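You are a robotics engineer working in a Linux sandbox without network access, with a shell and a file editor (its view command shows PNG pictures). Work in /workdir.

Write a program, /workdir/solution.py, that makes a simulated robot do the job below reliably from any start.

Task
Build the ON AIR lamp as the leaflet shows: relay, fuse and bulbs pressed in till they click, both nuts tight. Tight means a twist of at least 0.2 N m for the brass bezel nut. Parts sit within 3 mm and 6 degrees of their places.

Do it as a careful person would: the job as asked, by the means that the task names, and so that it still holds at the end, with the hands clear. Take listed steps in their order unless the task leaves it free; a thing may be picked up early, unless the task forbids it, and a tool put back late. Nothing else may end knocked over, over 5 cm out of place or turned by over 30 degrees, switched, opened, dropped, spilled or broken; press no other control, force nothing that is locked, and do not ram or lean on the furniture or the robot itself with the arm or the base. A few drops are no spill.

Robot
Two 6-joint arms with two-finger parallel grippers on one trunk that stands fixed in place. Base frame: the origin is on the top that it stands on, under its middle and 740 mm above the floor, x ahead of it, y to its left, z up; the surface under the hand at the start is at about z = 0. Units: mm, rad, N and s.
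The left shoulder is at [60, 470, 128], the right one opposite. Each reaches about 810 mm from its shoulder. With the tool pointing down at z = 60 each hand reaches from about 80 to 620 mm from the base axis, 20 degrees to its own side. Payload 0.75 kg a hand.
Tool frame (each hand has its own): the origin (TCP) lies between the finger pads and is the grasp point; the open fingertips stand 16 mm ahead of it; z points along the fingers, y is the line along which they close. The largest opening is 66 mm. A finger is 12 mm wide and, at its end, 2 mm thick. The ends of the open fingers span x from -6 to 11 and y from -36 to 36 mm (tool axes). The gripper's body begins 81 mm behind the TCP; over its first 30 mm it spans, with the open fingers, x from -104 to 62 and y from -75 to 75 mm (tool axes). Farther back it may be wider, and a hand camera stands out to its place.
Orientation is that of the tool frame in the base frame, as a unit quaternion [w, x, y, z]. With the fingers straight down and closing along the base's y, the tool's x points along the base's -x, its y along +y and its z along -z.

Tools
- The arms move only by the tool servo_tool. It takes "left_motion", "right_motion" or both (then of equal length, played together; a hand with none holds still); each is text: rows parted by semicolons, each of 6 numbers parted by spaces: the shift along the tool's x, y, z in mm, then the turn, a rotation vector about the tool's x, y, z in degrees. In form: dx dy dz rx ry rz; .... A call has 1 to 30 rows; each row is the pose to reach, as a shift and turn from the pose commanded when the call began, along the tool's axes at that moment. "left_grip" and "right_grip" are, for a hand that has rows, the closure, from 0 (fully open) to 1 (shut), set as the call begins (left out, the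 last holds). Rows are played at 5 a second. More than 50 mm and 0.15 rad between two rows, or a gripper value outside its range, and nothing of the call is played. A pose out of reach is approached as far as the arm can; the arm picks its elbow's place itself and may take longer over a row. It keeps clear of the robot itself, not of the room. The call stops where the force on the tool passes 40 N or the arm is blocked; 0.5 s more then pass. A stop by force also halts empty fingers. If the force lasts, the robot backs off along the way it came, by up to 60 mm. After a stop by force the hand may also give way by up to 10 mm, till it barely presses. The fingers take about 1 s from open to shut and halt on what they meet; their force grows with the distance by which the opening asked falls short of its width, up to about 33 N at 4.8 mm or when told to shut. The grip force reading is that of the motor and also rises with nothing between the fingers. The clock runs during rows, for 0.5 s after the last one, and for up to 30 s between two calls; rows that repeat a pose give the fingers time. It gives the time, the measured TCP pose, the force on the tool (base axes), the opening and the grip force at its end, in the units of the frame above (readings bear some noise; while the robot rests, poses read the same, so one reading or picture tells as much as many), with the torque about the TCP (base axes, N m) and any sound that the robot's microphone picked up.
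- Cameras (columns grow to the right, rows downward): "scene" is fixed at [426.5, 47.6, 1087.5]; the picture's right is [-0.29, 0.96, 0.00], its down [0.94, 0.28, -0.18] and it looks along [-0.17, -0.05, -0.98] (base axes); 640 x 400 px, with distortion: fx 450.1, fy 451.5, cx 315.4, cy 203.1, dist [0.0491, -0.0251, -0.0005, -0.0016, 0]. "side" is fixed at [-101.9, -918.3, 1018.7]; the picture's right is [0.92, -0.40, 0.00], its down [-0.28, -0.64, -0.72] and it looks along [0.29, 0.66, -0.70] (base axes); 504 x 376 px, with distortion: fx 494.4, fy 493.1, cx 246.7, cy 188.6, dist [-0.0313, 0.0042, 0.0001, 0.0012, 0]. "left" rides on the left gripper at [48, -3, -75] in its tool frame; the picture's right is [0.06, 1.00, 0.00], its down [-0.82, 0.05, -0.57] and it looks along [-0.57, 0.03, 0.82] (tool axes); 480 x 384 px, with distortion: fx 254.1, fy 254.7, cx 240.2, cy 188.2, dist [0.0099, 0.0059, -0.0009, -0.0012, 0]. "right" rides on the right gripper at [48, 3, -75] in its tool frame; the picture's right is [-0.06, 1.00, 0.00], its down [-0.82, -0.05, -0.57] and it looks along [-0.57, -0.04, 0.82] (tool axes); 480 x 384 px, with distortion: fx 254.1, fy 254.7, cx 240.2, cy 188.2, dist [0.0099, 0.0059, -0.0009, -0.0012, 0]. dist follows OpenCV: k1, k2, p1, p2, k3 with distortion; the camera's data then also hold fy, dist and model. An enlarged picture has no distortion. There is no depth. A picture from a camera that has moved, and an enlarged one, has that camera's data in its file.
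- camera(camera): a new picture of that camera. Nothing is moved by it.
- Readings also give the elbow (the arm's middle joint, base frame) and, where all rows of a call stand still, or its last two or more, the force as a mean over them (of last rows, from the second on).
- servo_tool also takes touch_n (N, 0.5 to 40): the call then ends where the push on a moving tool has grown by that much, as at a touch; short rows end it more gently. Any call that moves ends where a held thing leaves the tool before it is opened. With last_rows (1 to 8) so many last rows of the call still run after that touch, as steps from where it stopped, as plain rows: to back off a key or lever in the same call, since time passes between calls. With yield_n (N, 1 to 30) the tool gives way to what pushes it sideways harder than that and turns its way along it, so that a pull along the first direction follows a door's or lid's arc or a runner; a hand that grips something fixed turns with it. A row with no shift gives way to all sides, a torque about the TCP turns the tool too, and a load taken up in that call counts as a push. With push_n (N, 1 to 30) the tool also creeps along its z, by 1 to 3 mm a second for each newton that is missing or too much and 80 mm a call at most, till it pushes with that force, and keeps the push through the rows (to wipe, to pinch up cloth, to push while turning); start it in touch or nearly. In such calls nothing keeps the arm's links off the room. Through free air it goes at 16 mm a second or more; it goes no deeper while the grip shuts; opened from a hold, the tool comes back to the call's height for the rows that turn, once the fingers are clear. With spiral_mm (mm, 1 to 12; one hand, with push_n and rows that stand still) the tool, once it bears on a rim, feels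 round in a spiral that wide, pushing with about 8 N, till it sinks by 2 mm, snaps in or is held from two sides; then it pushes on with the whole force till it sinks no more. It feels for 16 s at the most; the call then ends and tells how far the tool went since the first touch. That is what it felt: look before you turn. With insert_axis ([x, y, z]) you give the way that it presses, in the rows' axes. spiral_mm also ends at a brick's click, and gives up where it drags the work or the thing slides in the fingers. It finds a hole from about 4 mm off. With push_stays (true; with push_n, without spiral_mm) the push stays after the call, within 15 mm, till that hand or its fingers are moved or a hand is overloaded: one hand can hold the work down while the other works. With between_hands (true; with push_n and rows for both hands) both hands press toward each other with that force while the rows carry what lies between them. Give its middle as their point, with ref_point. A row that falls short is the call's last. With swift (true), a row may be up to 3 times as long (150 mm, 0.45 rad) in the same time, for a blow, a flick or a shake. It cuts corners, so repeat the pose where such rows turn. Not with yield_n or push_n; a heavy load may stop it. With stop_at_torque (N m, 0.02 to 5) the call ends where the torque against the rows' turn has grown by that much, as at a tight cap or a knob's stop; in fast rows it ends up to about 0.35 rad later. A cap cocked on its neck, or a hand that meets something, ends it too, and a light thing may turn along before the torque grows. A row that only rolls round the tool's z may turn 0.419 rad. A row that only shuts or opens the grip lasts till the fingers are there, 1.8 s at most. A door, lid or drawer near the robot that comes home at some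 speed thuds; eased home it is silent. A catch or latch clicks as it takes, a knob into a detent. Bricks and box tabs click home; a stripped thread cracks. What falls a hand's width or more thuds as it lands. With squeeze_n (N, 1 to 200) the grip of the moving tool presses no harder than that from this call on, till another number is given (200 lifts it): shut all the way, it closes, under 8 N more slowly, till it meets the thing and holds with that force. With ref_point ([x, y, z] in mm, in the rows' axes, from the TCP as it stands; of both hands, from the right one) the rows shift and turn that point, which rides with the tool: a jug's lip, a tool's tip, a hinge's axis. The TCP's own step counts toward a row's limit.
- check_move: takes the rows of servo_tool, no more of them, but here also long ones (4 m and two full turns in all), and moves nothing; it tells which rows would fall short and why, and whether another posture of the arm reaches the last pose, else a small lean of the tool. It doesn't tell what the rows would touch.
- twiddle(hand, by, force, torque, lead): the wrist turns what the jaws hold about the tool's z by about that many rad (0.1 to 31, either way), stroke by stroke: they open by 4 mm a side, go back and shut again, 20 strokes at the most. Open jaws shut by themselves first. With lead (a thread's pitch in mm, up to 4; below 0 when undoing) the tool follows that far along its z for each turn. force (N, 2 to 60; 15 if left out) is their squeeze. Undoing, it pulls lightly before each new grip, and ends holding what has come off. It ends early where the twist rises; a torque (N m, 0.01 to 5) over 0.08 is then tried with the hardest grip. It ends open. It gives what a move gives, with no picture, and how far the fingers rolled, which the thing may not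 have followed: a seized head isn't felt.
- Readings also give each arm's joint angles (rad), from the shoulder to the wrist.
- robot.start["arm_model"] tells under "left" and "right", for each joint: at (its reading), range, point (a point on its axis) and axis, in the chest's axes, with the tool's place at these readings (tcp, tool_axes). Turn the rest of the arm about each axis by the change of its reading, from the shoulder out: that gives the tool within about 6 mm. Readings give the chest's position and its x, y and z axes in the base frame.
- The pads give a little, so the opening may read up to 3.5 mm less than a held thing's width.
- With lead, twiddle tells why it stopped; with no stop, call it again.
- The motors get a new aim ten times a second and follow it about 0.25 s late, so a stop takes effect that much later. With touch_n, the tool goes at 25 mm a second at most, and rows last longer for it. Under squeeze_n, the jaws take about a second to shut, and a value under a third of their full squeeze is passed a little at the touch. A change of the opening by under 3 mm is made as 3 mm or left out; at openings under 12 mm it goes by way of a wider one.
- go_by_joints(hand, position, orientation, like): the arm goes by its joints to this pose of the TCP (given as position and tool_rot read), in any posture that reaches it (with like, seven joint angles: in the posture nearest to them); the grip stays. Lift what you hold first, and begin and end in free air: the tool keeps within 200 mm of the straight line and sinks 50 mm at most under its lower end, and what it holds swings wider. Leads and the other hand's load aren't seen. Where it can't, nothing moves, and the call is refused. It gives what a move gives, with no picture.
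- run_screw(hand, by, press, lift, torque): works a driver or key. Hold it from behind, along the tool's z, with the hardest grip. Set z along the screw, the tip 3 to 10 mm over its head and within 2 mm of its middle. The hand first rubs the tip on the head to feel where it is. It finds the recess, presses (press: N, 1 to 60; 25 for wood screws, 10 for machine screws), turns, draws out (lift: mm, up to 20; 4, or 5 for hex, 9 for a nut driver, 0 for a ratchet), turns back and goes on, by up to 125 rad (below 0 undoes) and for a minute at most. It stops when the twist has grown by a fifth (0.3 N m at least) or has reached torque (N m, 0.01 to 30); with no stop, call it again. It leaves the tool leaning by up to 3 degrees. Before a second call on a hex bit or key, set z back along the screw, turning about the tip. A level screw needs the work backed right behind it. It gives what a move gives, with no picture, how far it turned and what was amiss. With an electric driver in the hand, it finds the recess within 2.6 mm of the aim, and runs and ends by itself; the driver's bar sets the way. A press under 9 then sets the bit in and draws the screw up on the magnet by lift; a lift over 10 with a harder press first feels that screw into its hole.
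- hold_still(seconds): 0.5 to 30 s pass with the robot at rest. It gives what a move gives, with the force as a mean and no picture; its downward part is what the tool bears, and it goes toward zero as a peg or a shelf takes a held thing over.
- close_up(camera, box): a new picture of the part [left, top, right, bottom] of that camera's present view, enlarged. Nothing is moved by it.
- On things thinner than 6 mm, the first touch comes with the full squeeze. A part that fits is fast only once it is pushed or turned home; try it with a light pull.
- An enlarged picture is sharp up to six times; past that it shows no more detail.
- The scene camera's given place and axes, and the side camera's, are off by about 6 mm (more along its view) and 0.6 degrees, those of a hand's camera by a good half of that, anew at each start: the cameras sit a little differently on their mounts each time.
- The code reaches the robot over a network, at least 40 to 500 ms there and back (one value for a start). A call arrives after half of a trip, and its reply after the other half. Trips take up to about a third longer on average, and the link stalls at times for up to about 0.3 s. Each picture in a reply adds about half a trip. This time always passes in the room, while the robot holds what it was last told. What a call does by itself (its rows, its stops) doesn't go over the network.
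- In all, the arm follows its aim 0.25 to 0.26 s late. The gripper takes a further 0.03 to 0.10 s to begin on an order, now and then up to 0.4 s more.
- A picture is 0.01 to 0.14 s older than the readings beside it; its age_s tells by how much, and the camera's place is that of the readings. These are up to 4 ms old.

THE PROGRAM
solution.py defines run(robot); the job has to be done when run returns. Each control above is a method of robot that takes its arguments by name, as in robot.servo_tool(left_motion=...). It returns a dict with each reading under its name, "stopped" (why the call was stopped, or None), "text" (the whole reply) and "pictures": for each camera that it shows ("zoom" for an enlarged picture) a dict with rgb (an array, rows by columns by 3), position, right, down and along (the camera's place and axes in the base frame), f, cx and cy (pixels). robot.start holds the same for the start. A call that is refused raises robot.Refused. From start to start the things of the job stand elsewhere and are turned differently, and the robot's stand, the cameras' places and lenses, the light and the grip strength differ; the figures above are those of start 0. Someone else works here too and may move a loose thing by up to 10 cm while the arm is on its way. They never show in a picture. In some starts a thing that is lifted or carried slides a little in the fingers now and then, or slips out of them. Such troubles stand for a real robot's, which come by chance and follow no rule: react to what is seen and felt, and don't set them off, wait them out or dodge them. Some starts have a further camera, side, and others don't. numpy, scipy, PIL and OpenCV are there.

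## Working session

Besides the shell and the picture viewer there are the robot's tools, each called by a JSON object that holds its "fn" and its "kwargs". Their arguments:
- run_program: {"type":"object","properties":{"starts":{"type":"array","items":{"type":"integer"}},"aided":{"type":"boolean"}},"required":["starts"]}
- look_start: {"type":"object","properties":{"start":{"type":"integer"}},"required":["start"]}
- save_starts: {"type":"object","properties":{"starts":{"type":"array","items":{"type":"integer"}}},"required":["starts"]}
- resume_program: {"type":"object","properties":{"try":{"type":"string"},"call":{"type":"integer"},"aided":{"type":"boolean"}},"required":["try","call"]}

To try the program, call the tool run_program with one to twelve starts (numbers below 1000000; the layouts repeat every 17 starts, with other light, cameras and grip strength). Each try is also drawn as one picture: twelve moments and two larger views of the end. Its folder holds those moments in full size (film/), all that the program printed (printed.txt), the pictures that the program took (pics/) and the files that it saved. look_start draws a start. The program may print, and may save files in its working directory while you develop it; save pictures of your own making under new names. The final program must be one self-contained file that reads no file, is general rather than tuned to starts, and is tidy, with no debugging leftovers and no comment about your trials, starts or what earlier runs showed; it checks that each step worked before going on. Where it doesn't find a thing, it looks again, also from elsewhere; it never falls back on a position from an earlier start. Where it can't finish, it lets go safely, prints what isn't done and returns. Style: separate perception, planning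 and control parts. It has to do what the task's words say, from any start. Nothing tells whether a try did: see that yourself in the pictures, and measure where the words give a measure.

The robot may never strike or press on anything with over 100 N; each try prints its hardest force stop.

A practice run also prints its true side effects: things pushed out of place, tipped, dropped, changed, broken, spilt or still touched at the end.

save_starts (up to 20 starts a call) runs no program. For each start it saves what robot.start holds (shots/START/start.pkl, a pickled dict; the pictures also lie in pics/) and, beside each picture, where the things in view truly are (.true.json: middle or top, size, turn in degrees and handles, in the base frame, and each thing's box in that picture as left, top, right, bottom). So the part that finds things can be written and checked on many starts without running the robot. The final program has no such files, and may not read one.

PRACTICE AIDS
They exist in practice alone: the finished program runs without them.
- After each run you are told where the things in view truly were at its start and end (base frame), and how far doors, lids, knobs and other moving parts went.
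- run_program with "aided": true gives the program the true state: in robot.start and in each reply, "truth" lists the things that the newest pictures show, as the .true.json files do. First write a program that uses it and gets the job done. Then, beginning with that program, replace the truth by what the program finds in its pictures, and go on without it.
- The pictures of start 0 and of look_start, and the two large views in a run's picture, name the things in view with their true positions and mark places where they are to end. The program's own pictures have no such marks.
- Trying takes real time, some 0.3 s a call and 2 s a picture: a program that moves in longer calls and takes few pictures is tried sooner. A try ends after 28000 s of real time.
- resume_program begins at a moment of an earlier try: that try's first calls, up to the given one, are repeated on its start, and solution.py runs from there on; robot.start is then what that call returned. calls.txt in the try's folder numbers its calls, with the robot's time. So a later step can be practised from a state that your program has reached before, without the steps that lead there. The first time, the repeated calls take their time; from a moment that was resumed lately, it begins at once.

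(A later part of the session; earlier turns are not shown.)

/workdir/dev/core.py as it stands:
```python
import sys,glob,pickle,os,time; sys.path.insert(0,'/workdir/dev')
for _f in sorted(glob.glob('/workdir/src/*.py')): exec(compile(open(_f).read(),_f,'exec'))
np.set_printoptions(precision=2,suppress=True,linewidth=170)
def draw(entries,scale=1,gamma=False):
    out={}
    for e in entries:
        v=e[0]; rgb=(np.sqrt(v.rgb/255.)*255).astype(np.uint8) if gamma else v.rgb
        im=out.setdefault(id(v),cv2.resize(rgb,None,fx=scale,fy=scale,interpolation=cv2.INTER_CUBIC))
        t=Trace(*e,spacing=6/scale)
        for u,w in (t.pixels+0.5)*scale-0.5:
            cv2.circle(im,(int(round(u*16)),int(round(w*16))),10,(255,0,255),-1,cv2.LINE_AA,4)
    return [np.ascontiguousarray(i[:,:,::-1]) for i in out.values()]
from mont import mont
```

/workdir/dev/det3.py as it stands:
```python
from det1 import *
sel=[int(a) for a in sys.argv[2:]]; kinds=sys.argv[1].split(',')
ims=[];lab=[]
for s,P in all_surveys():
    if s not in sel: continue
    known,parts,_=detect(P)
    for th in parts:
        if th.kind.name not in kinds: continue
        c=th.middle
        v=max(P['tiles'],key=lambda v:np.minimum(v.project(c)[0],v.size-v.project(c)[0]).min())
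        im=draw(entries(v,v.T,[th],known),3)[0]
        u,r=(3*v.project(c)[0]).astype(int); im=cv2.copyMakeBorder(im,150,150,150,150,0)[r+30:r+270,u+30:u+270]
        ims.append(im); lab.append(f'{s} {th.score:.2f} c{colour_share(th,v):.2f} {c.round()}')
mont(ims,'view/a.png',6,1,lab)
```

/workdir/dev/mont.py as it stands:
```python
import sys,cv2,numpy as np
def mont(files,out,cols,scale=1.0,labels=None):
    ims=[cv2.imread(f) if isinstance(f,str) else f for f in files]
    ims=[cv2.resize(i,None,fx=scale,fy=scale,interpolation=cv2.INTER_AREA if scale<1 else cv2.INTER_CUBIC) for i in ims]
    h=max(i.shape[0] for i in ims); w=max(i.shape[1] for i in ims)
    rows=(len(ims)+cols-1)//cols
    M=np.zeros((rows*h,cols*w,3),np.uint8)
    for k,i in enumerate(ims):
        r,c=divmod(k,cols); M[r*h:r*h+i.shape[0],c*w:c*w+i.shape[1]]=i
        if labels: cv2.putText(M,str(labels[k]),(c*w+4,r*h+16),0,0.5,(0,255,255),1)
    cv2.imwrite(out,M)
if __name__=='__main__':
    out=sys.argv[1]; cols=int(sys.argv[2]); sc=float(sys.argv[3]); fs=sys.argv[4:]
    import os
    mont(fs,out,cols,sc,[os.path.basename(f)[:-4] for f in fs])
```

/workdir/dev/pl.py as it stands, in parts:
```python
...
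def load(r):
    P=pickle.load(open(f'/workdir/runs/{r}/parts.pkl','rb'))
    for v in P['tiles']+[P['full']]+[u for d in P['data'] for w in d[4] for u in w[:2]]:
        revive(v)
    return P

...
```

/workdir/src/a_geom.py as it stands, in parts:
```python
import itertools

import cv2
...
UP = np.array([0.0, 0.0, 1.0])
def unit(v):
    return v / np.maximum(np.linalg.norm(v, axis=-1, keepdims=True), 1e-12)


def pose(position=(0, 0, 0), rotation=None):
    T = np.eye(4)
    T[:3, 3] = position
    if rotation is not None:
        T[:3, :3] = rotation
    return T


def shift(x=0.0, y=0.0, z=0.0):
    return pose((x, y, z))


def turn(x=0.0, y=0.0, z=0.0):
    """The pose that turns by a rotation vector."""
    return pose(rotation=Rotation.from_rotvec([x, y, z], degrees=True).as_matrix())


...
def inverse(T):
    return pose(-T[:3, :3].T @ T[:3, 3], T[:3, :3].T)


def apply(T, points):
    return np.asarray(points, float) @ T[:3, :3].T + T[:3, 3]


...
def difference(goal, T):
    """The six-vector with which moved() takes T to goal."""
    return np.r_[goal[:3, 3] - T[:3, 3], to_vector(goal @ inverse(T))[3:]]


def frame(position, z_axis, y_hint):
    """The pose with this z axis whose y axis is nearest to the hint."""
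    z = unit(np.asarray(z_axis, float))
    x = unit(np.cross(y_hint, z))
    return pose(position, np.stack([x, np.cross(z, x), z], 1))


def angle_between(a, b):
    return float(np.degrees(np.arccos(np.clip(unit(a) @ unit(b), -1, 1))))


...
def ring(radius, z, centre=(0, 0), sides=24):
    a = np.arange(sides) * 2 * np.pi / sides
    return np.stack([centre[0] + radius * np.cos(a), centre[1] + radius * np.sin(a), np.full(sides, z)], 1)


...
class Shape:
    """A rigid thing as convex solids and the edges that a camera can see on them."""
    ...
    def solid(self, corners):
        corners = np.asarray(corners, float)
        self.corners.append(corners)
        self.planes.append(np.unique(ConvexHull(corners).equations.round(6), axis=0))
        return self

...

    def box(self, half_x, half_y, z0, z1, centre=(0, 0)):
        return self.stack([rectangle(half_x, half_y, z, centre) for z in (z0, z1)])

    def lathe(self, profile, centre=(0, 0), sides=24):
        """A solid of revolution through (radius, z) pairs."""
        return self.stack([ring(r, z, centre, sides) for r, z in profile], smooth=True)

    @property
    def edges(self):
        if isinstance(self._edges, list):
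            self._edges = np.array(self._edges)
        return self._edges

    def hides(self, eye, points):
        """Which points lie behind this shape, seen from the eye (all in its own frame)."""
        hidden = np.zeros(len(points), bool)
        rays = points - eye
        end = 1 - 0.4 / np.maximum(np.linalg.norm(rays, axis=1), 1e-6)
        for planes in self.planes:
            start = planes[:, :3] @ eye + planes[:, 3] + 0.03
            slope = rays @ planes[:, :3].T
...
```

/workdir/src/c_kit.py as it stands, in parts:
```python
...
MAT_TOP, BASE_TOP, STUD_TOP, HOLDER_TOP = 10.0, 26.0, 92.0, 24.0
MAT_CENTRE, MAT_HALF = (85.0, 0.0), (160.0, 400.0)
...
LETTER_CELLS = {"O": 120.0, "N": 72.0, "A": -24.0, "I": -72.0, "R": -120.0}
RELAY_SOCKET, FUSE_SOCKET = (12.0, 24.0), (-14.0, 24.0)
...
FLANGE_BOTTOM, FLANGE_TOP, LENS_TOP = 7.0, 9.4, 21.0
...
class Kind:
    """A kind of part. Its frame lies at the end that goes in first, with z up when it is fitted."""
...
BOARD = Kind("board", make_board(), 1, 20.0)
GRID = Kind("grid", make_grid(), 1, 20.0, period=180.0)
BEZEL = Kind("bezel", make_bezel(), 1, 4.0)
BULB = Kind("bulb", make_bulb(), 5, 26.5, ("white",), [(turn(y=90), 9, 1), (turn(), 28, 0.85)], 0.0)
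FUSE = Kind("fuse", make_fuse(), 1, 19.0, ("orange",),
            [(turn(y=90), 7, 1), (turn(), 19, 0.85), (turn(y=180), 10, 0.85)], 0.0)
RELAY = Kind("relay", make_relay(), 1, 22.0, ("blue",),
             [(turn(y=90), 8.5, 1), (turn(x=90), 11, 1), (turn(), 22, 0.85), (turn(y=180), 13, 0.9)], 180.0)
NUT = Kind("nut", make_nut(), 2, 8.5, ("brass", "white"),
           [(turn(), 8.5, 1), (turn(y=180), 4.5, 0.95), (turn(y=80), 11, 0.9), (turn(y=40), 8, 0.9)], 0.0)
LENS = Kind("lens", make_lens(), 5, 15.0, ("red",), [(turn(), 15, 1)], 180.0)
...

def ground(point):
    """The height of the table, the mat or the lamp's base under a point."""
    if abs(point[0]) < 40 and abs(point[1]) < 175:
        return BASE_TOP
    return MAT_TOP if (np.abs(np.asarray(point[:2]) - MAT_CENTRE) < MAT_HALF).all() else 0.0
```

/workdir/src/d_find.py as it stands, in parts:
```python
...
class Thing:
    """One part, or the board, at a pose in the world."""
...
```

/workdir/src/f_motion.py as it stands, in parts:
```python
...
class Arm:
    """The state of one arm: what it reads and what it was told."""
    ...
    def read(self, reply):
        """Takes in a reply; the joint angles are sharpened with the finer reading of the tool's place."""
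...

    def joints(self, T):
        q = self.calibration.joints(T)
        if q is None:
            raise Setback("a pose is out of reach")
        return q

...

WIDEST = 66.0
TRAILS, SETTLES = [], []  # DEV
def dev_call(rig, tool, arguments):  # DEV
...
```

View /workdir/view/a.png

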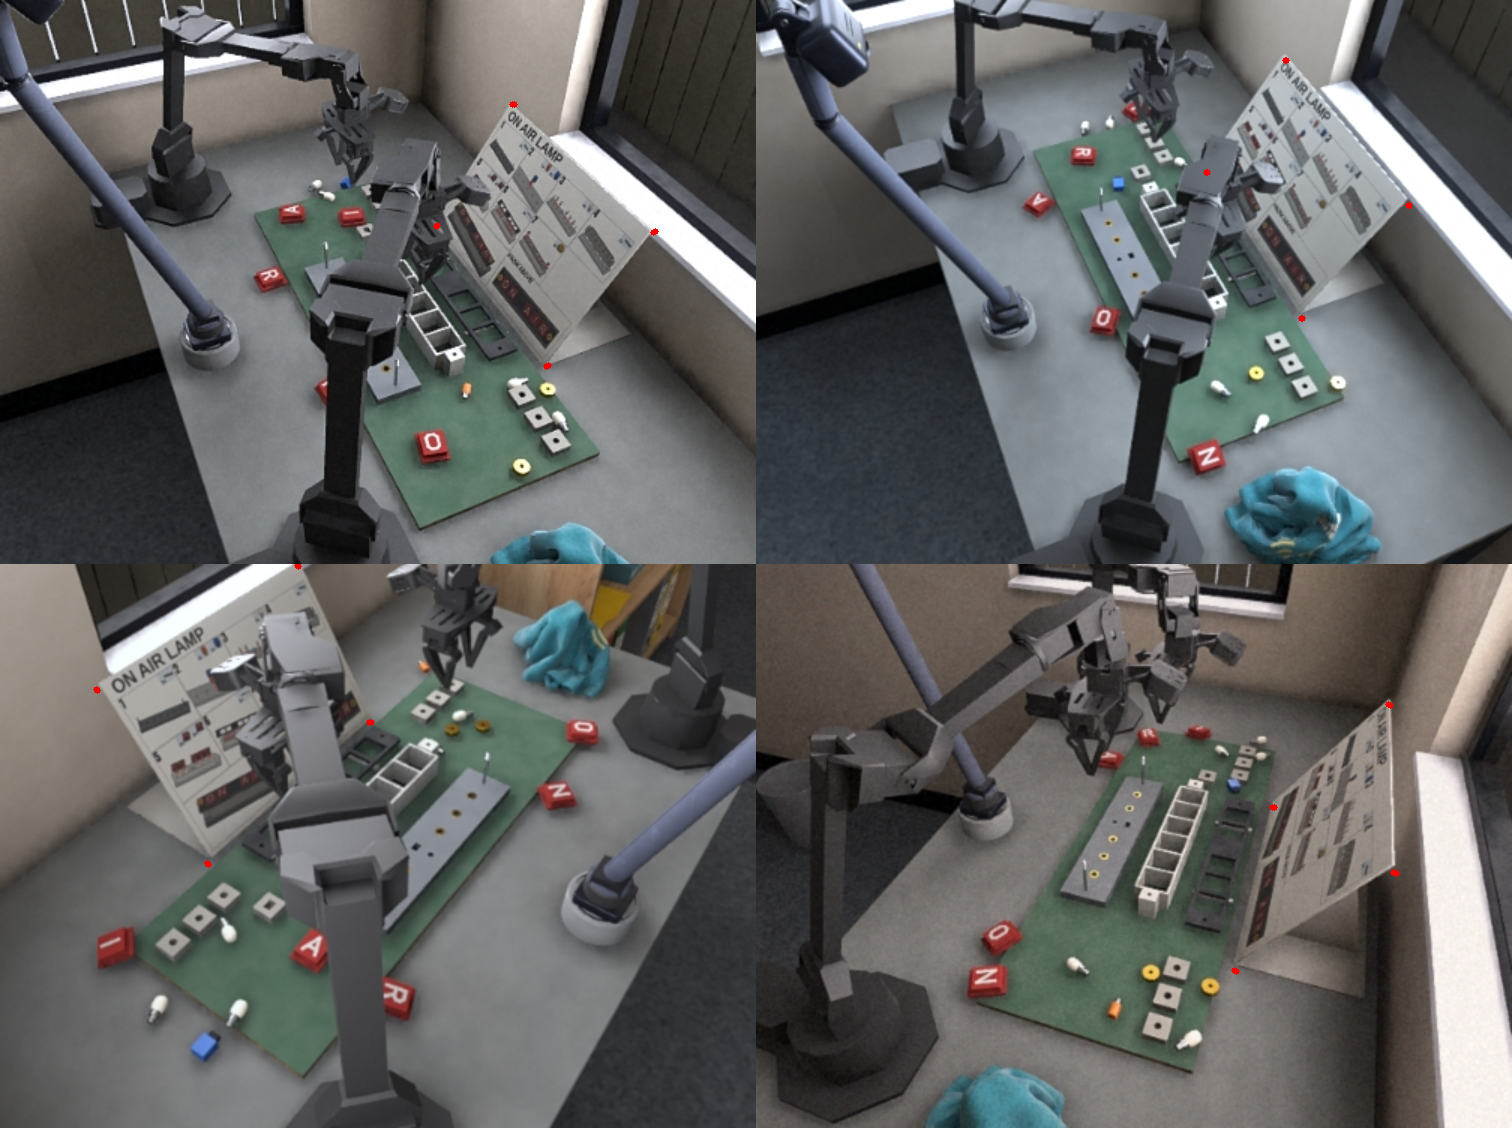

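```bash
cd /workdir; python - <<'E'
s=open('src/a_geom.py').read()
s=s.replace("import itertools\n","import functools\nimport itertools\n")
s=s.replace('''    @property
    def edges(self):
        if isinstance(self._edges, list):
            self._edges = np.array(self._edges)
        return self._edges
''','''    def block(self, xs, ys, zs):
        """A solid without visible edges, between these bounds."""
        return self.solid(list(itertools.product(xs, ys, zs)))

    @functools.cached_property
    def edges(self):
        return np.array(self._edges)

    @functools.cached_property
    def cloud(self):
        """Points along the creases of the solids, for collision tests."""
        points = []
        for corners in self.corners:
            hull = ConvexHull(corners)
            points.append(corners[hull.vertices])
            for face, others in enumerate(hull.neighbors):
                for k, other in enumerate(others):
                    if face < other and hull.equations[face, :3] @ hull.equations[other, :3] < 0.9:
                        a, b = corners[np.delete(hull.simplices[face], k)]
                        count = int(min(np.linalg.norm(b - a) / 3, 10 + np.linalg.norm(b - a) / 12))
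                        points.append(np.linspace(a, b, count + 2)[1:-1])
        return np.vstack(points)
''')
open('src/a_geom.py','w').write(s)
E
cat > src/g_plan.py <<'E'


# ======================================================================================
# Planning, part 1: the hand, the room around it, and ways through that room.
# ======================================================================================

WIDEST, FINGERTIP, PAD_MIDDLE = 66.0, 16.3, 2.0
FINGER = ((FINGERTIP, -3, 8, 2.8), (0, -6, 12.5, 8.7), (-46, -12, 28, 22), (-82, -15, 28, 22))  # z, x, x, thickness
PALM = (Shape().block((-18, 30), (-76, 76), (-108, -79)).block((25, 64), (-26, 26), (-112, -69))
        .block((-124, -30), (-26, 26), (-146, -96)).block((-38, 38), (-42, 42), (-235, -108)))
FLOOR = Shape().block((-400, 500), (-900, 900), (-50, 0)).block(
    *[(c - h, c + h) for c, h in zip(MAT_CENTRE, MAT_HALF)], (-10, MAT_TOP))
LEAFLET = Shape().solid([(x, y, z) for y in (-218, 218) for x, z in ((257, 0), (407, 262), (430, 0))])
OUTSKIRTS = Shape().block((-60, 220), (470, 700), (0, 105)).block((-60, 220), (-700, -470), (0, 105))


@functools.lru_cache(None)
def fingers(opening, grown=0.0):
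    """Both fingers at an opening, as a kind of thing in the tool frame."""
    shape = Shape()
    for side in (1, -1):
        shape.solid([(x, side * (opening / 2 + y), z + grown) for z, x0, x1, thickness in FINGER
                     for x in (x0 - grown, x1 + grown) for y in (-grown, thickness + grown)])
    return Kind("fingers", shape, 1, 0.0)


class Room:
    """Obstacles, given as (shape, pose) pairs."""

    def __init__(self, placed):
        self.planes, bounds = [], []
        for shape, T in placed:
            for corners, planes in zip(shape.corners, shape.planes):
                normals = planes[:, :3] @ T[:3, :3].T
                self.planes.append((normals.T, planes[:, 3] - normals @ T[:3, 3]))
                bounds.append([apply(T, corners).min(0), apply(T, corners).max(0)])
        self.low, self.high = np.array(bounds).transpose(1, 0, 2)
        self.points = np.vstack([apply(T, shape.cloud) for shape, T in placed])

    def clearance(self, shape, T, enough=10.0):
        """The least distance between a shape at this pose and the obstacles, if it is under enough."""
        points, least = apply(T, shape.cloud), enough
        low, high = points.min(0) - enough, points.max(0) + enough
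        close = np.flatnonzero(((self.low < high) & (self.high > low)).all(1))
        for k in close:
            inside = points[((points > self.low[k] - enough) & (points < self.high[k] + enough)).all(1)]
            if len(inside):
                least = min(least, (inside @ self.planes[k][0] + self.planes[k][1]).max(1).min())
        if len(close) and least > 0:
            inside = self.points[((self.points > low) & (self.points < high)).all(1)]
            if len(inside):
                least = min(least, shape.clearance(apply(inverse(T), inside)).min())
        return least


GROUND, CLUTTER = Room([(FLOOR, np.eye(4))]), Room([(OUTSKIRTS, np.eye(4))])


def posture(arm, T):
    """The joint angles for a tool pose and a cost for how awkward they are; infinite if out of reach."""
    q = arm.calibration.joints(T)
    if q is None or (np.abs(q - arm.chain.limits.mean(1)) > np.diff(arm.chain.limits)[:, 0] / 2 - 0.07).any():
        return None, np.inf
    stretch = np.linalg.norm(T[:3, 3] - arm.chain.lengths[2] * T[:3, 2] - arm.shoulder)
    roll, bend, twist = np.degrees(np.abs(q[3:]))
    if stretch > 588 or bend < 14 or roll > 140:
        return None, np.inf
    return q, (max(stretch - 500, 0) / 90) ** 2 + (max(35 - bend, 0) / 25) ** 2 + 0.3 * (roll / 90) ** 2 \
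        + 0.2 * (twist / 170) ** 4


class Space:
    """Where the hands may go among these things."""

    def __init__(self, arms, things):
        self.arms, self.things = arms, things
        robot = Shape().lathe([(60, 0), (60, 900)], arms[0].calibration.base[:2, 3], sides=12)
        for arm in arms:
            robot.lathe([(108, 0), (108, 210)], arm.shoulder[:2], sides=16)
        self.room = Room([(thing.shape, thing.T) for thing in things] + [(LEAFLET, np.eye(4)), (robot, np.eye(4))])

    def palm_cost(self, T):
        clearance = min(self.room.clearance(PALM, T, 16), GROUND.clearance(PALM, T, 16))
        return np.inf if clearance < 5 else (16 - clearance) / 25 + 1.5 * (CLUTTER.clearance(PALM, T, 1) < 0)

    def free(self, T, opening, held=None, margin=5.0):
        """Whether the hand, and a part held at a pose in the tool frame, keep clear of everything."""
        bodies = [(fingers(round(opening)).shape, T), (PALM, T)] + ([(held.shape, T @ held.T)] if held else [])
        return all(room.clearance(shape, at, margin) >= margin for shape, at in bodies for room in (GROUND, self.room))

    def raised(self, arm, T, height):
        """Joint angles with the tool that much higher, and drawn in or out as far as its reach needs."""
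        inward = unit((arm.shoulder - T[:3, 3]) * (1, 1, 0))
        for pull in (0, 15, 30, -30, 60, -60, 100):
            q, _ = posture(arm, shift(*(height * UP + pull * inward)) @ T)
            if q is not None:
                return [q]
        return []

    def way(self, arm, q, held=None):
        """Joint angles through which the arm gets to q without touching anything, or None."""
        start, goal = arm.tool, arm.calibration.tool(q)
        least = [next((m for m in (20.0, 10.0, 4.0, 1.0) if self.free(T, arm.width, held, m + 1)), -20.0)
                 for T in (start, goal)]
        middle = [np.r_[(arm.q[0] + q[0]) / 2, np.radians([-5, 75, 0, 95]), (arm.q[5] + q[5]) / 2]]
        ways = [[]] + [self.raised(arm, start, max(z - start[2, 3], 0)) + via
                       + self.raised(arm, goal, max(z - goal[2, 3], 0))
                       for z, via in ((110, []), (150, []), (200, []), (260, []), (200, middle), (280, middle))]
        for way in ways:
            stops = [arm.q] + way + [q]
            if all(self.free(T, arm.width, held, min([12.0] + [
                    max(m, 0.25 * np.linalg.norm(difference(T, end)[:3]) + min(m, 0))
                    for m, end in zip(least, (start, goal))]))
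                   for a, b in zip(stops, stops[1:]) for T in poses_between(arm, a, b)):
                return way + [q]
        return None

    def viewpoint(self, arm, target, distance, cost_of_view):
        """Joint angles at which the hand's camera looks at a point; the cost is given by the camera's pose."""
        seat, options = arm.calibration.seat(), []
        for yaw, lean in itertools.product(range(0, 360, 20), (-35, -15, 0, 15)):
            camera = turn(z=yaw) @ turn(y=180 + lean) @ pose(rotation=seat[:3, :3])
            camera[:3, 3] = target - distance * camera[:3, 2]
            q, cost = posture(arm, camera @ inverse(seat))
            if q is not None:
                options.append((cost + cost_of_view(camera, q), q, camera))
        for _, q, camera in sorted(options, key=lambda option: option[0]):
            T, rim = camera @ inverse(seat), ring(8, 0, sides=4) + target
            blocked = any(thing.shape.hides(apply(inverse(thing.T), camera[:3, 3]), apply(inverse(thing.T), rim)).sum() > 2
                          for thing in self.things if thing.shape.clearance(apply(inverse(thing.T), [target]))[0] > 1)
            if not blocked and self.free(T, WIDEST, margin=12) and CLUTTER.clearance(PALM, T, 1) > 0:
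                return q
        return None


def poses_between(arm, a, b):
    """Tool poses, about a finger's width apart, as the joints turn evenly from a to b."""
    count = int(np.abs(b - a) @ (500, 500, 400, 200, 200, 120) / 30) + 1
    return (arm.calibration.tool(a + (b - a) * k / count) for k in range(1, count + 1))


# ======================================================================================
# Planning, part 2: how to hold a part, and in which legs to bring it to its place.
# ======================================================================================

class Hold:
    """A way to hold a part: the tool's pose in the part's frame, and the width between the pads."""

    def __init__(self, G, width, lean, cost):
        self.G, self.width, self.lean, self.cost = G, width, lean, cost


def side_holds(width, spins, half, low, high, floor, heights, leans, centre=0.0):
    """Holds on two opposite faces, or lines, that span +- half across the part and low to high along it.

    The fingertips stay above floor. Each inner list is one hold at ever smaller depths in the fingers.
    """
    face = np.array(list(itertools.product(np.linspace(-1, 1, 13) * min(half, 12), [0], np.linspace(low, high, 21))))
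    tips = [(x, 0, FINGERTIP) for x in FINGER[0][1:3]]
    for spin, height, lean, flip in itertools.product(spins, heights, leans, (0, 180)):
        depths, middle = [], PAD_MIDDLE if lean or half else 0.0
        for depth in (0, 4, 7, 9, 10.5, 12, 13.5, 15):
            G = shift(z=height) @ turn(y=180 + lean) @ turn(z=flip) @ shift(-middle, 0, -depth)
            x, _, z = apply(inverse(G), face).T
            touch = np.c_[x, z][(z < FINGERTIP - 0.5) & (z > -8) & (np.abs(x - PAD_MIDDLE) < 5 + 0.2 * (FINGERTIP - z))]
            spread = np.sqrt(touch.var(0).sum()) if len(touch) > 3 else 0.0
            if apply(G, tips)[:, 2].min() >= floor and spread > 1.2:
                depths.append(Hold(shift(y=centre) @ turn(z=spin) @ G, width, lean, 2.5 / spread + 0.02 * depth))
        yield sorted(depths, key=lambda hold: hold.cost)


def end_holds(length):
    """Holds on the two ends of a part that lies too close to something for any other."""
    for spin, side in itertools.product((0, 90), (90, -90)):
        yield [Hold(shift(z=length / 2) @ turn(z=spin) @ turn(x=side) @ shift(-PAD_MIDDLE, 0, -depth), length, 180, 2.5)
               for depth in (9, 11)]


PIN_LEANS = (0, 20, 35, 45, 55, 65, 90, 115)
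HOLDS = {BULB: [*side_holds(18.1, [0], 0, 21, 31, 10, (24, 26.5, 29), PIN_LEANS), *end_holds(38.7)],
         FUSE: [*side_holds(14.1, [0], 0, 9.5, 27.5, 10.5, (17, 20, 23), PIN_LEANS), *end_holds(28.8)],
         RELAY: [*side_holds(21.6, [0], 8, 9.5, 34.5, 11, (22, 26), PIN_LEANS),
                 *side_holds(16.6, [90], 10.5, 9.5, 34.5, 11, (22, 26), PIN_LEANS), *end_holds(34.8)],
         NUT: [*side_holds(25.2, [0], 0, 4.5, 12.5, 2.4, (8.5,), (0, 20, 35, 50)),
               *side_holds(25.2, [0], 0, 4.5, 12.5, -9, (8.5,), (70, 90, 130))],
         LENS: [*side_holds(41.6, [90, 270], 18, 10, 21, 10.6, (16,), (0, 12, 25)),
                *side_holds(37.6, [0, 180], 20, 10, 21, 10.6, (16,), (0, 12, 25))],
         GRID: [*side_holds(58, [90, 270], 146, 0, 40, 12, (30,), (0, 12, 25))],
         BEZEL: [*side_holds(58, [90, 270], 172, 0, 8, 0.5, (4.5,), (0, 12, 25), centre=4.0)]}
RELEASE_GAP = 2.5


def alike(part, T):
    """The poses in which a part looks just as it does at T."""
    if not part.kind.period:
        level = np.cross(UP, T[:3, 2])
        T = frame(T[:3, 3], T[:3, 2], level if np.linalg.norm(level) > 0.1 else (0, 1, 0))
    period = 360.0 if part.letter in ("A", "R") else part.kind.period or 15.0
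    return [T @ SPINS[int(spin)] for spin in np.arange(0, 360, period)]


SPINS = {spin: turn(z=spin) for spin in range(0, 360, 15)}


class Stance:
    """An arm with a hold on a part that is at a pose."""

    def __init__(self, arm, hold, T, gap, cost):
        self.arm, self.hold, self.T, self.gap, self.cost = arm, hold, T, gap, cost

    @property
    def tool(self):
        return self.T @ self.hold.G

    @property
    def opening(self):
        return min(self.hold.width + 2 * self.gap, WIDEST)


class Planner(Space):
    """Plans for one part among the other things."""

    def __init__(self, arms, things, part):
        super().__init__(arms, [thing for thing in things if thing is not part])
        self.part = part

    def stance(self, arm, hold, poses, gaps, tries=8):
        """The best stance with this hold on the part at one of these poses, or None."""
        options = []
        for T in poses:
            tool = T @ hold.G
            tilt, slope = np.degrees([np.arccos(np.clip(-tool[2, 2], -1, 1)), np.arcsin(min(abs(tool[2, 1]), 1))])
            if tilt < 68 and slope < 33 and GROUND.clearance(fingers(round(hold.width)).shape, tool, 2) > 0.7:
                options.append((posture(arm, tool)[1] + 0.5 * (tilt / 62) ** 4 + (slope / 18) ** 2, T, tool))
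        best = None
        for cost, T, tool in sorted(options, key=lambda option: option[0]):
            if not cost < (best.cost if best else np.inf):
                break
            for gap, toll in gaps:
                shape = fingers(round(min(hold.width + 2 * gap, WIDEST))).shape
                clearance = min(self.room.clearance(shape, shift(*lift * way_out(tool)) @ tool, 3) for lift in (0, 8))
                if clearance > min(0.3 * gap, 1.5) and GROUND.clearance(shape, tool, 2) > 0.5:
                    total = cost + toll + 0.1 * (3 - clearance) + self.palm_cost(tool)
                    if total < (best.cost if best else np.inf):
                        best = Stance(arm, hold, T, gap, total)
                    break
        return best

    def take(self, arm, hold, T):
        return self.stance(arm, hold, alike(self.part, T), ((7, 0.0), (4, 0.15), (2.5, 0.5), (1.5, 1.2)))

    def put(self, arm, hold, T):
        return self.stance(arm, hold, alike(self.part, T), ((RELEASE_GAP, 0.0),))

    def takes(self, T):
        """For each kind of hold, the deepest stance in which the part can be taken at T; the best first."""
        found = [next(filter(None, (self.take(arm, hold, T) for hold in depths)), None)
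                 for arm in self.arms if np.linalg.norm(T[:3, 3] - arm.shoulder) < 760
                 for depths in HOLDS[self.part.kind]]
        return sorted(filter(None, found), key=lambda take: take.cost + take.hold.cost)

    def leg(self, takes, put, bound=np.inf):
        """The best (cost, take, put) under a bound; put(take) gives the stance at the goal."""
        best = (bound, None, None)
        for take in takes:
            if take.cost + take.hold.cost >= best[0]:
                break
            end = put(take)
            if end and take.cost + take.hold.cost + end.cost < best[0]:
                best = (take.cost + take.hold.cost + end.cost, take, end)
        return best

    def stopovers(self, goal):
        """Poses on free parts of the mat where the part can be laid down on its way; the handiest first."""
        part, spots = self.part, []
        reach = np.linalg.norm(part.shape.cloud - (0, 0, part.kind.middle), axis=1).max()
        for x, y in itertools.product((75, 110, 145), range(-360, 361, 30)):
            if self.room.clearance(Shape().lathe([(reach, 12), (reach, 30)], sides=8), shift(x, y), 14) >= 14:
                reaches = [max(min(np.linalg.norm(p - arm.shoulder[:2]) for p in [np.array((x, y))]) - 420, 0)
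                           for arm in {nearest(self.arms, part.middle), nearest(self.arms, goal[:3, 3])}]
                spots.append((max(reaches) + 0.1 * np.hypot(x - part.middle[0], y - part.middle[1]), x, y))
        for _, x, y in sorted(spots)[:6]:
            yield [shift(x, y, MAT_TOP + height) @ turn(z=yaw) @ rest @ shift(z=-part.kind.middle)
                   for rest, height, odds in part.kind.rests if odds == 1
                   for yaw in range(0, 360, 30) if part.kind.period or not yaw or abs(rest[2, 2]) < 0.5]

    def plan(self, goal):
        """The next leg toward the goal as (take, put, whether that is the goal), or None."""
        ends = {}

        def put(take):
            key = (take.arm, take.hold)
            if key not in ends:
                fits = take.hold.lean <= (0 if self.part.kind is NUT else 70)
                ends[key] = self.put(take.arm, take.hold, goal) if fits else None
            return ends[key]
        takes = self.takes(self.part.T)
        cost, take, end = self.leg(takes, put)
        best, fallback = (cost, take, end, True), None
        for poses in self.stopovers(goal) if takes and cost > 5 and self.part.kind not in (GRID, BEZEL) else ():
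            for T in poses:
                first = self.leg(takes[:12], lambda take: self.put(take.arm, take.hold, T), best[0] - 2)
                if first[1]:
                    fallback = fallback or first
                    second = self.leg(self.takes(T), put, best[0] - first[0] - 1)
                    if second[1]:
                        best = (first[0] + second[0] + 1, first[1], first[2], False)
                    if best[0] < 6:
                        break
            if not best[3]:
                break
        if not best[1] and fallback:
            best = fallback + (False,)
        self.cost = best[0]  # DEV
        return best[1:] if best[1] else None


def nearest(arms, point):
    return min(arms, key=lambda arm: np.linalg.norm(point - arm.shoulder))


def way_out(tool):
    """The direction nearest to straight up in which the open fingers slide off a part."""
    return unit(UP - tool[2, 1] * tool[:3, 1])
E
python - <<'E'
s=open('/workdir/src/f_motion.py').read()
s=s.replace("WIDEST = 66.0\n","")
s=s.replace('''    def joints(self, T):
        q = self.calibration.joints(T)''','''    @property
    def shoulder(self):
        return apply(self.calibration.base, self.chain.shoulder)

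    def joints(self, T):
        q = self.calibration.joints(T)''')
open('/workdir/src/f_motion.py','w').write(s)
s=open('/workdir/src/c_kit.py').read()
s=s.replace('''def ground(point):''','''def seat_of(part, y=None):
    """Where a part belongs; y tells which socket or stud."""
    return {RELAY: lambda: shift(*RELAY_SOCKET, BASE_TOP - 9), FUSE: lambda: shift(*FUSE_SOCKET, BASE_TOP - 8.7),
            BULB: lambda: shift(0, y, BASE_TOP - 8), GRID: lambda: shift(0, 0, BASE_TOP),
            LENS: lambda: shift(0, LETTER_CELLS[part.letter], BASE_TOP + 40 - FLANGE_BOTTOM),
            BEZEL: lambda: shift(0, 0, BASE_TOP + 43), NUT: lambda: shift(0, y, BASE_TOP + 51)}[part.kind]()


def ground(point):''')
open('/workdir/src/c_kit.py','w').write(s)
E
cat > dev/plan1.py <<'E'
from core import *
KINDS={k.name:k for k in (BOARD,GRID,BEZEL,BULB,FUSE,RELAY,NUT,LENS)}
S=pickle.load(open('/workdir/shots/1/start.pkl','rb'))
def layout(s):
    y0,L=pickle.load(open('/workdir/dev/layouts.pkl','rb'))[s]
    arms=[Arm(n,S) for n in ('left','right')]
    for a in arms: a.calibration.base=shift(-260,-y0,0)
    things=[Thing(KINDS[k],T,l) for k,T,l in L]
    for t in things[1:]:
        c=apply(t.T,t.shape.cloud); z=min(p[2]-ground(p) for p in c[np.argsort(c[:,2])[:40]])
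        if t.kind in (GRID,BEZEL): t.T[2,3]=10 if t.kind is GRID else 18
        elif angle_between(t.T[:3,2],UP)>30 or t.kind is not BULB:
            for dz in np.arange(-10,14,0.5):
                if GROUND.clearance(t.shape,shift(z=dz)@t.T,2)>-0.6: t.T=shift(z=dz)@t.T; break
    return arms,things
def order(things):
    of=lambda k:[t for t in things if t.kind is k]
    b=sorted(of(BULB),key=lambda t:-t.middle[1]); n=sorted(of(NUT),key=lambda t:-t.middle[1])
    return [(of(RELAY)[0],None),(of(FUSE)[0],None),(b[2],-24),(b[1],72),(b[0],120),(b[3],-72),(b[4],-120),(of(GRID)[0],None)]+[(t,None) for t in of(LENS)]+[(of(BEZEL)[0],None),(n[0],158),(n[1],-158)]
if __name__=='__main__':
  for s in map(int,sys.argv[1:]):
    arms,things=layout(s); line=[]; t0=time.time()
    for part,y in order(things):
        goal=seat_of(part,y); txt=part.letter or part.kind.name[:2]
        for k in range(3):
            P=Planner(arms,things,part); r=P.plan(goal)
            if r is None: txt+=':NONE'; break
            take,put,last=r; G=take.hold.G
            txt+=f":{take.arm.name[0]}{take.hold.lean}{'' if not take.hold.lean else 'B' if put.tool[2,0]<0 else 'A'}"+(f"g{take.gap}" if take.gap<4 else '')+(f"({P.cost:.0f})" if P.cost>3.5 else '')
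            part.T=put.T
            if last: break
        part.T=goal; line.append(txt)
    print(s,' '.join(line),'%.0fs'%(time.time()-t0),flush=True)
E
export OMP_NUM_THREADS=1; time python dev/plan1.py 17 1
```

```text
17 re:NONE fu:r65Bg2.5(4) bu:l55B bu:l55B bu:l45A bu:r180A(6):r45A bu:r180A(6):r55B gr:r12B O:r25B R:r25B N:r25A I:l25B A:l25B be:r25B nu:r20A(4):l0 nu:r0 14s
1 re:l90A:l45B fu:r55B bu:l55B bu:l55B bu:l45A bu:r45A bu:r55B gr:l12B O:l0 I:l25B R:l25B A:l12A N:r25B be:l25B nu:r20A(4):l0 nu:r0 9s
real	0m24.071s
user	0m23.568s
sys	0m0.141s
```

```bash
cd /workdir; python dev/det3.py relay,nut 17 25 22 32 6 33 ; python - <<'E'
import sys; sys.path.insert(0,'dev')
from plan1 import *
arms,things=layout(17)
r=[t for t in things if t.kind is RELAY][0]; print(r.T)
P=Planner(arms,things,r); print([(t.hold.lean,t.hold.width,round(t.cost,1)) for t in P.takes(r.T)])
E
```

```text
[[  0.18   0.49  -0.85 169.47]
 [ -0.44  -0.74  -0.52 427.33]
 [ -0.88   0.47   0.08  11.12]
 [  0.     0.     0.     1.  ]]
[(180, 34.8, np.float64(1.7)), (180, 34.8, np.float64(1.7)), (90, 21.6, np.float64(4.5)), (115, 21.6, np.float64(4.5)), (90, 21.6, np.float64(5.2)), (115, 21.6, np.float64(5.2))]
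```

View /workdir/view/a.png

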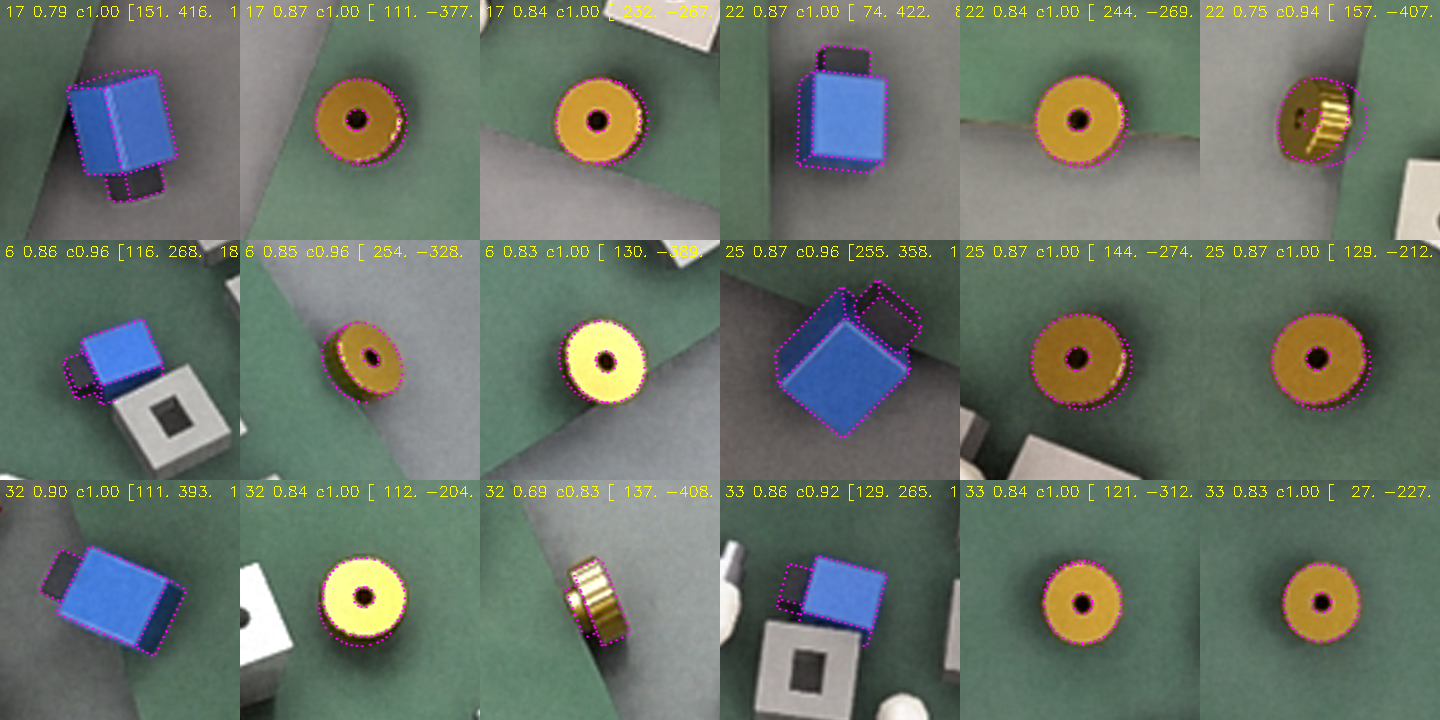

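```bash
cd /workdir; python - <<'E'
s=open('src/g_plan.py').read()
old=s[s.index('    def stopovers(self, goal):'):s.index('    def plan(self, goal):')]
new='''    def stopovers(self, first, goal):
        """For the handiest free spots, the poses in which the first arm may lay the part down on its way."""
        part, spots = self.part, []
        radius = np.linalg.norm(part.shape.cloud - (0, 0, part.kind.middle), axis=1).max()
        plot = Shape().lathe([(radius, 1), (radius, 20)], sides=8)

        def strain(arm, point, easy=430):
            return (max(np.linalg.norm((point - arm.shoulder)[:2]) - easy, 0) / 100) ** 2
        for x, y in itertools.product((-125, -30, 20, 75, 110, 145), range(-360, 361, 30)):
            spot = np.array([x, y, ground((x, y))])
            if spot[2] <= MAT_TOP and self.room.clearance(plot, shift(*spot), 14) >= 14:
                onward = min(strain(arm, spot) + strain(arm, goal[:3, 3], 430 if part.kind is NUT else 520)
                             for arm in self.arms)
                spots.append((strain(first, spot) + onward + np.linalg.norm(spot - part.middle) / 1000
                              + 0.5 * (spot[2] == 0), tuple(spot)))
        for _, spot in sorted(spots)[:6]:
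            yield [shift(*spot) @ shift(z=height) @ turn(z=yaw) @ rest @ shift(z=-part.kind.middle)
                   for rest, height, odds in part.kind.rests if odds == 1
                   for yaw in range(0, 360, 30) if part.kind.period or not yaw or abs(rest[2, 2]) < 0.5]

'''
s=s.replace(old,new).replace("self.stopovers(goal) if takes","self.stopovers(takes[0].arm, goal) if takes")
s=s.replace('''def nearest(arms, point):
    return min(arms, key=lambda arm: np.linalg.norm(point - arm.shoulder))


''','')
open('src/g_plan.py','w').write(s)
E
export OMP_NUM_THREADS=1; (python dev/plan1.py 17 1 2 20 4 22 6 7 9 > /tmp/o1; ) & python dev/plan1.py 25 27 11 29 13 32 33 31 > /tmp/o2; wait; cat /tmp/o1 /tmp/o2
```

```text
17 re:l180B(7):l45A fu:r65Bg2.5(4) bu:l55B bu:l55B bu:l45A bu:r180A(6):r45A bu:r180A(6):r55B gr:r12B O:r25B R:r25B N:r25A I:l25B A:l25B be:r25B nu:r0(4):l0 nu:r0 16s
1 re:l90A:l45A fu:r55B bu:l55B bu:l55B bu:l45A bu:r45A bu:r55B gr:l12B O:l0 I:l25B R:l25B A:l12A N:r25B be:l25B nu:r0(4):l0 nu:r0 11s
2 re:l180A(6):l45A fu:r65B bu:l35A bu:l45A bu:l65B bu:r65B bu:r55B gr:r12B R:l12A:r12A A:l25B N:r12A O:r25B I:l25B be:r25B nu:r0(4):l0 nu:r0 9s
20 re:l45A fu:r35A bu:l45A bu:l65B bu:l45A bu:r90A(4):r45A bu:r55B gr:l12B I:l25B R:l25A(4):l12A A:l12A N:r25B O:l12A be:l25B nu:r0(4):l0 nu:r0 14s
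4 re:l180Ag2.5(6):l45A fu:r65B bu:l45A bu:l55B bu:l90A(5):l55B bu:r65B(4) bu:r180Bg1.5(7):r45A gr:l12B A:l12A I:l25B N:r25B O:r25A(4):l12A R:l25A be:l25B nu:r0(4):l0 nu:r0 20s
22 re:l90A(6):l45Ag2.5 fu:r65B bu:l65B bu:l55B bu:l45A bu:r90A(4):r45A bu:r45A gr:l12B N:l12A O:r25A I:l25B R:l12B A:l25B be:l25B nu:r0(4):l0 nu:r0 14s
6 re:l180B(5):l45B fu:r55B bu:l180B(5):l55B bu:l65B bu:l45A bu:r115B(4):r45A bu:r55B gr:l12B I:l25B N:r25B O:r25A R:l25A A:l0 be:l25B nu:r20B(4):l0 nu:r0 16s
7 re:l90A:l45B fu:r65Bg2.5(4) bu:l55B bu:l55B bu:l45A bu:r90A(4):r45A bu:r55B gr:l12B A:l12A I:l25B O:r25A N:l12B R:l25A be:l25B nu:r0(4):l0 nu:r0 13s
9 re:l45B fu:r90A(4):r45A bu:l90A(4):l55B bu:l55B bu:l55B bu:r45A bu:r45A gr:l12B N:r25A I:l25A R:l25B A:l0 O:r25A(4) be:l25B nu:r0(4):l0 nu:r0 10s
25 re:l115B(4):l45B fu:r180A(5):r55B bu:l45B(4) bu:l55B bu:l45A bu:r45A bu:r20A gr:l12B I:l25B A:l0 O:r25A R:l25B N:r25A(4) be:l25B nu:r0(4):l0 nu:r0 16s
27 re:l45A fu:r65B bu:l55B bu:l55B bu:l65B bu:r45A bu:r55B gr:l12B N:r25B A:l0 O:r25A I:l25A R:l25B be:l25B nu:r0(4):l0 nu:r0 11s
11 re:l90A:l45B fu:r45A bu:l65B bu:l90Ag1.5(6):l45A bu:l35A bu:r55B bu:r90A(4):r55B gr:l12B N:r25A A:l12A R:l25A I:l25A O:r25A be:l25B nu:r0(4):l0 nu:r0 15s
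29 re:l90A(5):l45Ag1.5 fu:r55B bu:l55B bu:l0 bu:l45A bu:r55B bu:r45B(4) gr:l12B A:l12A I:l25A R:l25B O:r25A N:r25B be:l25B nu:r0(4):l0 nu:r0 18s
13 re:l45A fu:r55B(4) bu:l65Bg1.5(4) bu:l45A bu:l55A bu:r55B bu:r65B(4) gr:l12B R:l25A A:l12A O:r25A I:l25A N:r25A be:l25B nu:r0(4):l0 nu:r0 11s
32 re:l45A fu:r55B bu:l90Ag1.5(6):l45A bu:l90A(5):l55B bu:l45A bu:r45A bu:r55B gr:l12B A:l12A I:l0 O:r25A R:l25B N:r25B be:l25B nu:r0(4):l0 nu:r20A(5):r0 20s
33 re:l180B(5):l45B fu:r65B bu:l55B(4) bu:l55B bu:l45A bu:r180A(5):r55B bu:r65B(4) gr:r12B N:r25A A:l25B O:r25A R:r12B I:l25B be:r25B nu:r0(4):l0 nu:r0 13s
31 re:l45A fu:r55B bu:l65B bu:l65B bu:l55B bu:r55B bu:r45A gr:l12B A:l12A N:r25A O:r25A I:l25B R:l25A be:l25B nu:r20B(4):l0 nu:r0 10s
```

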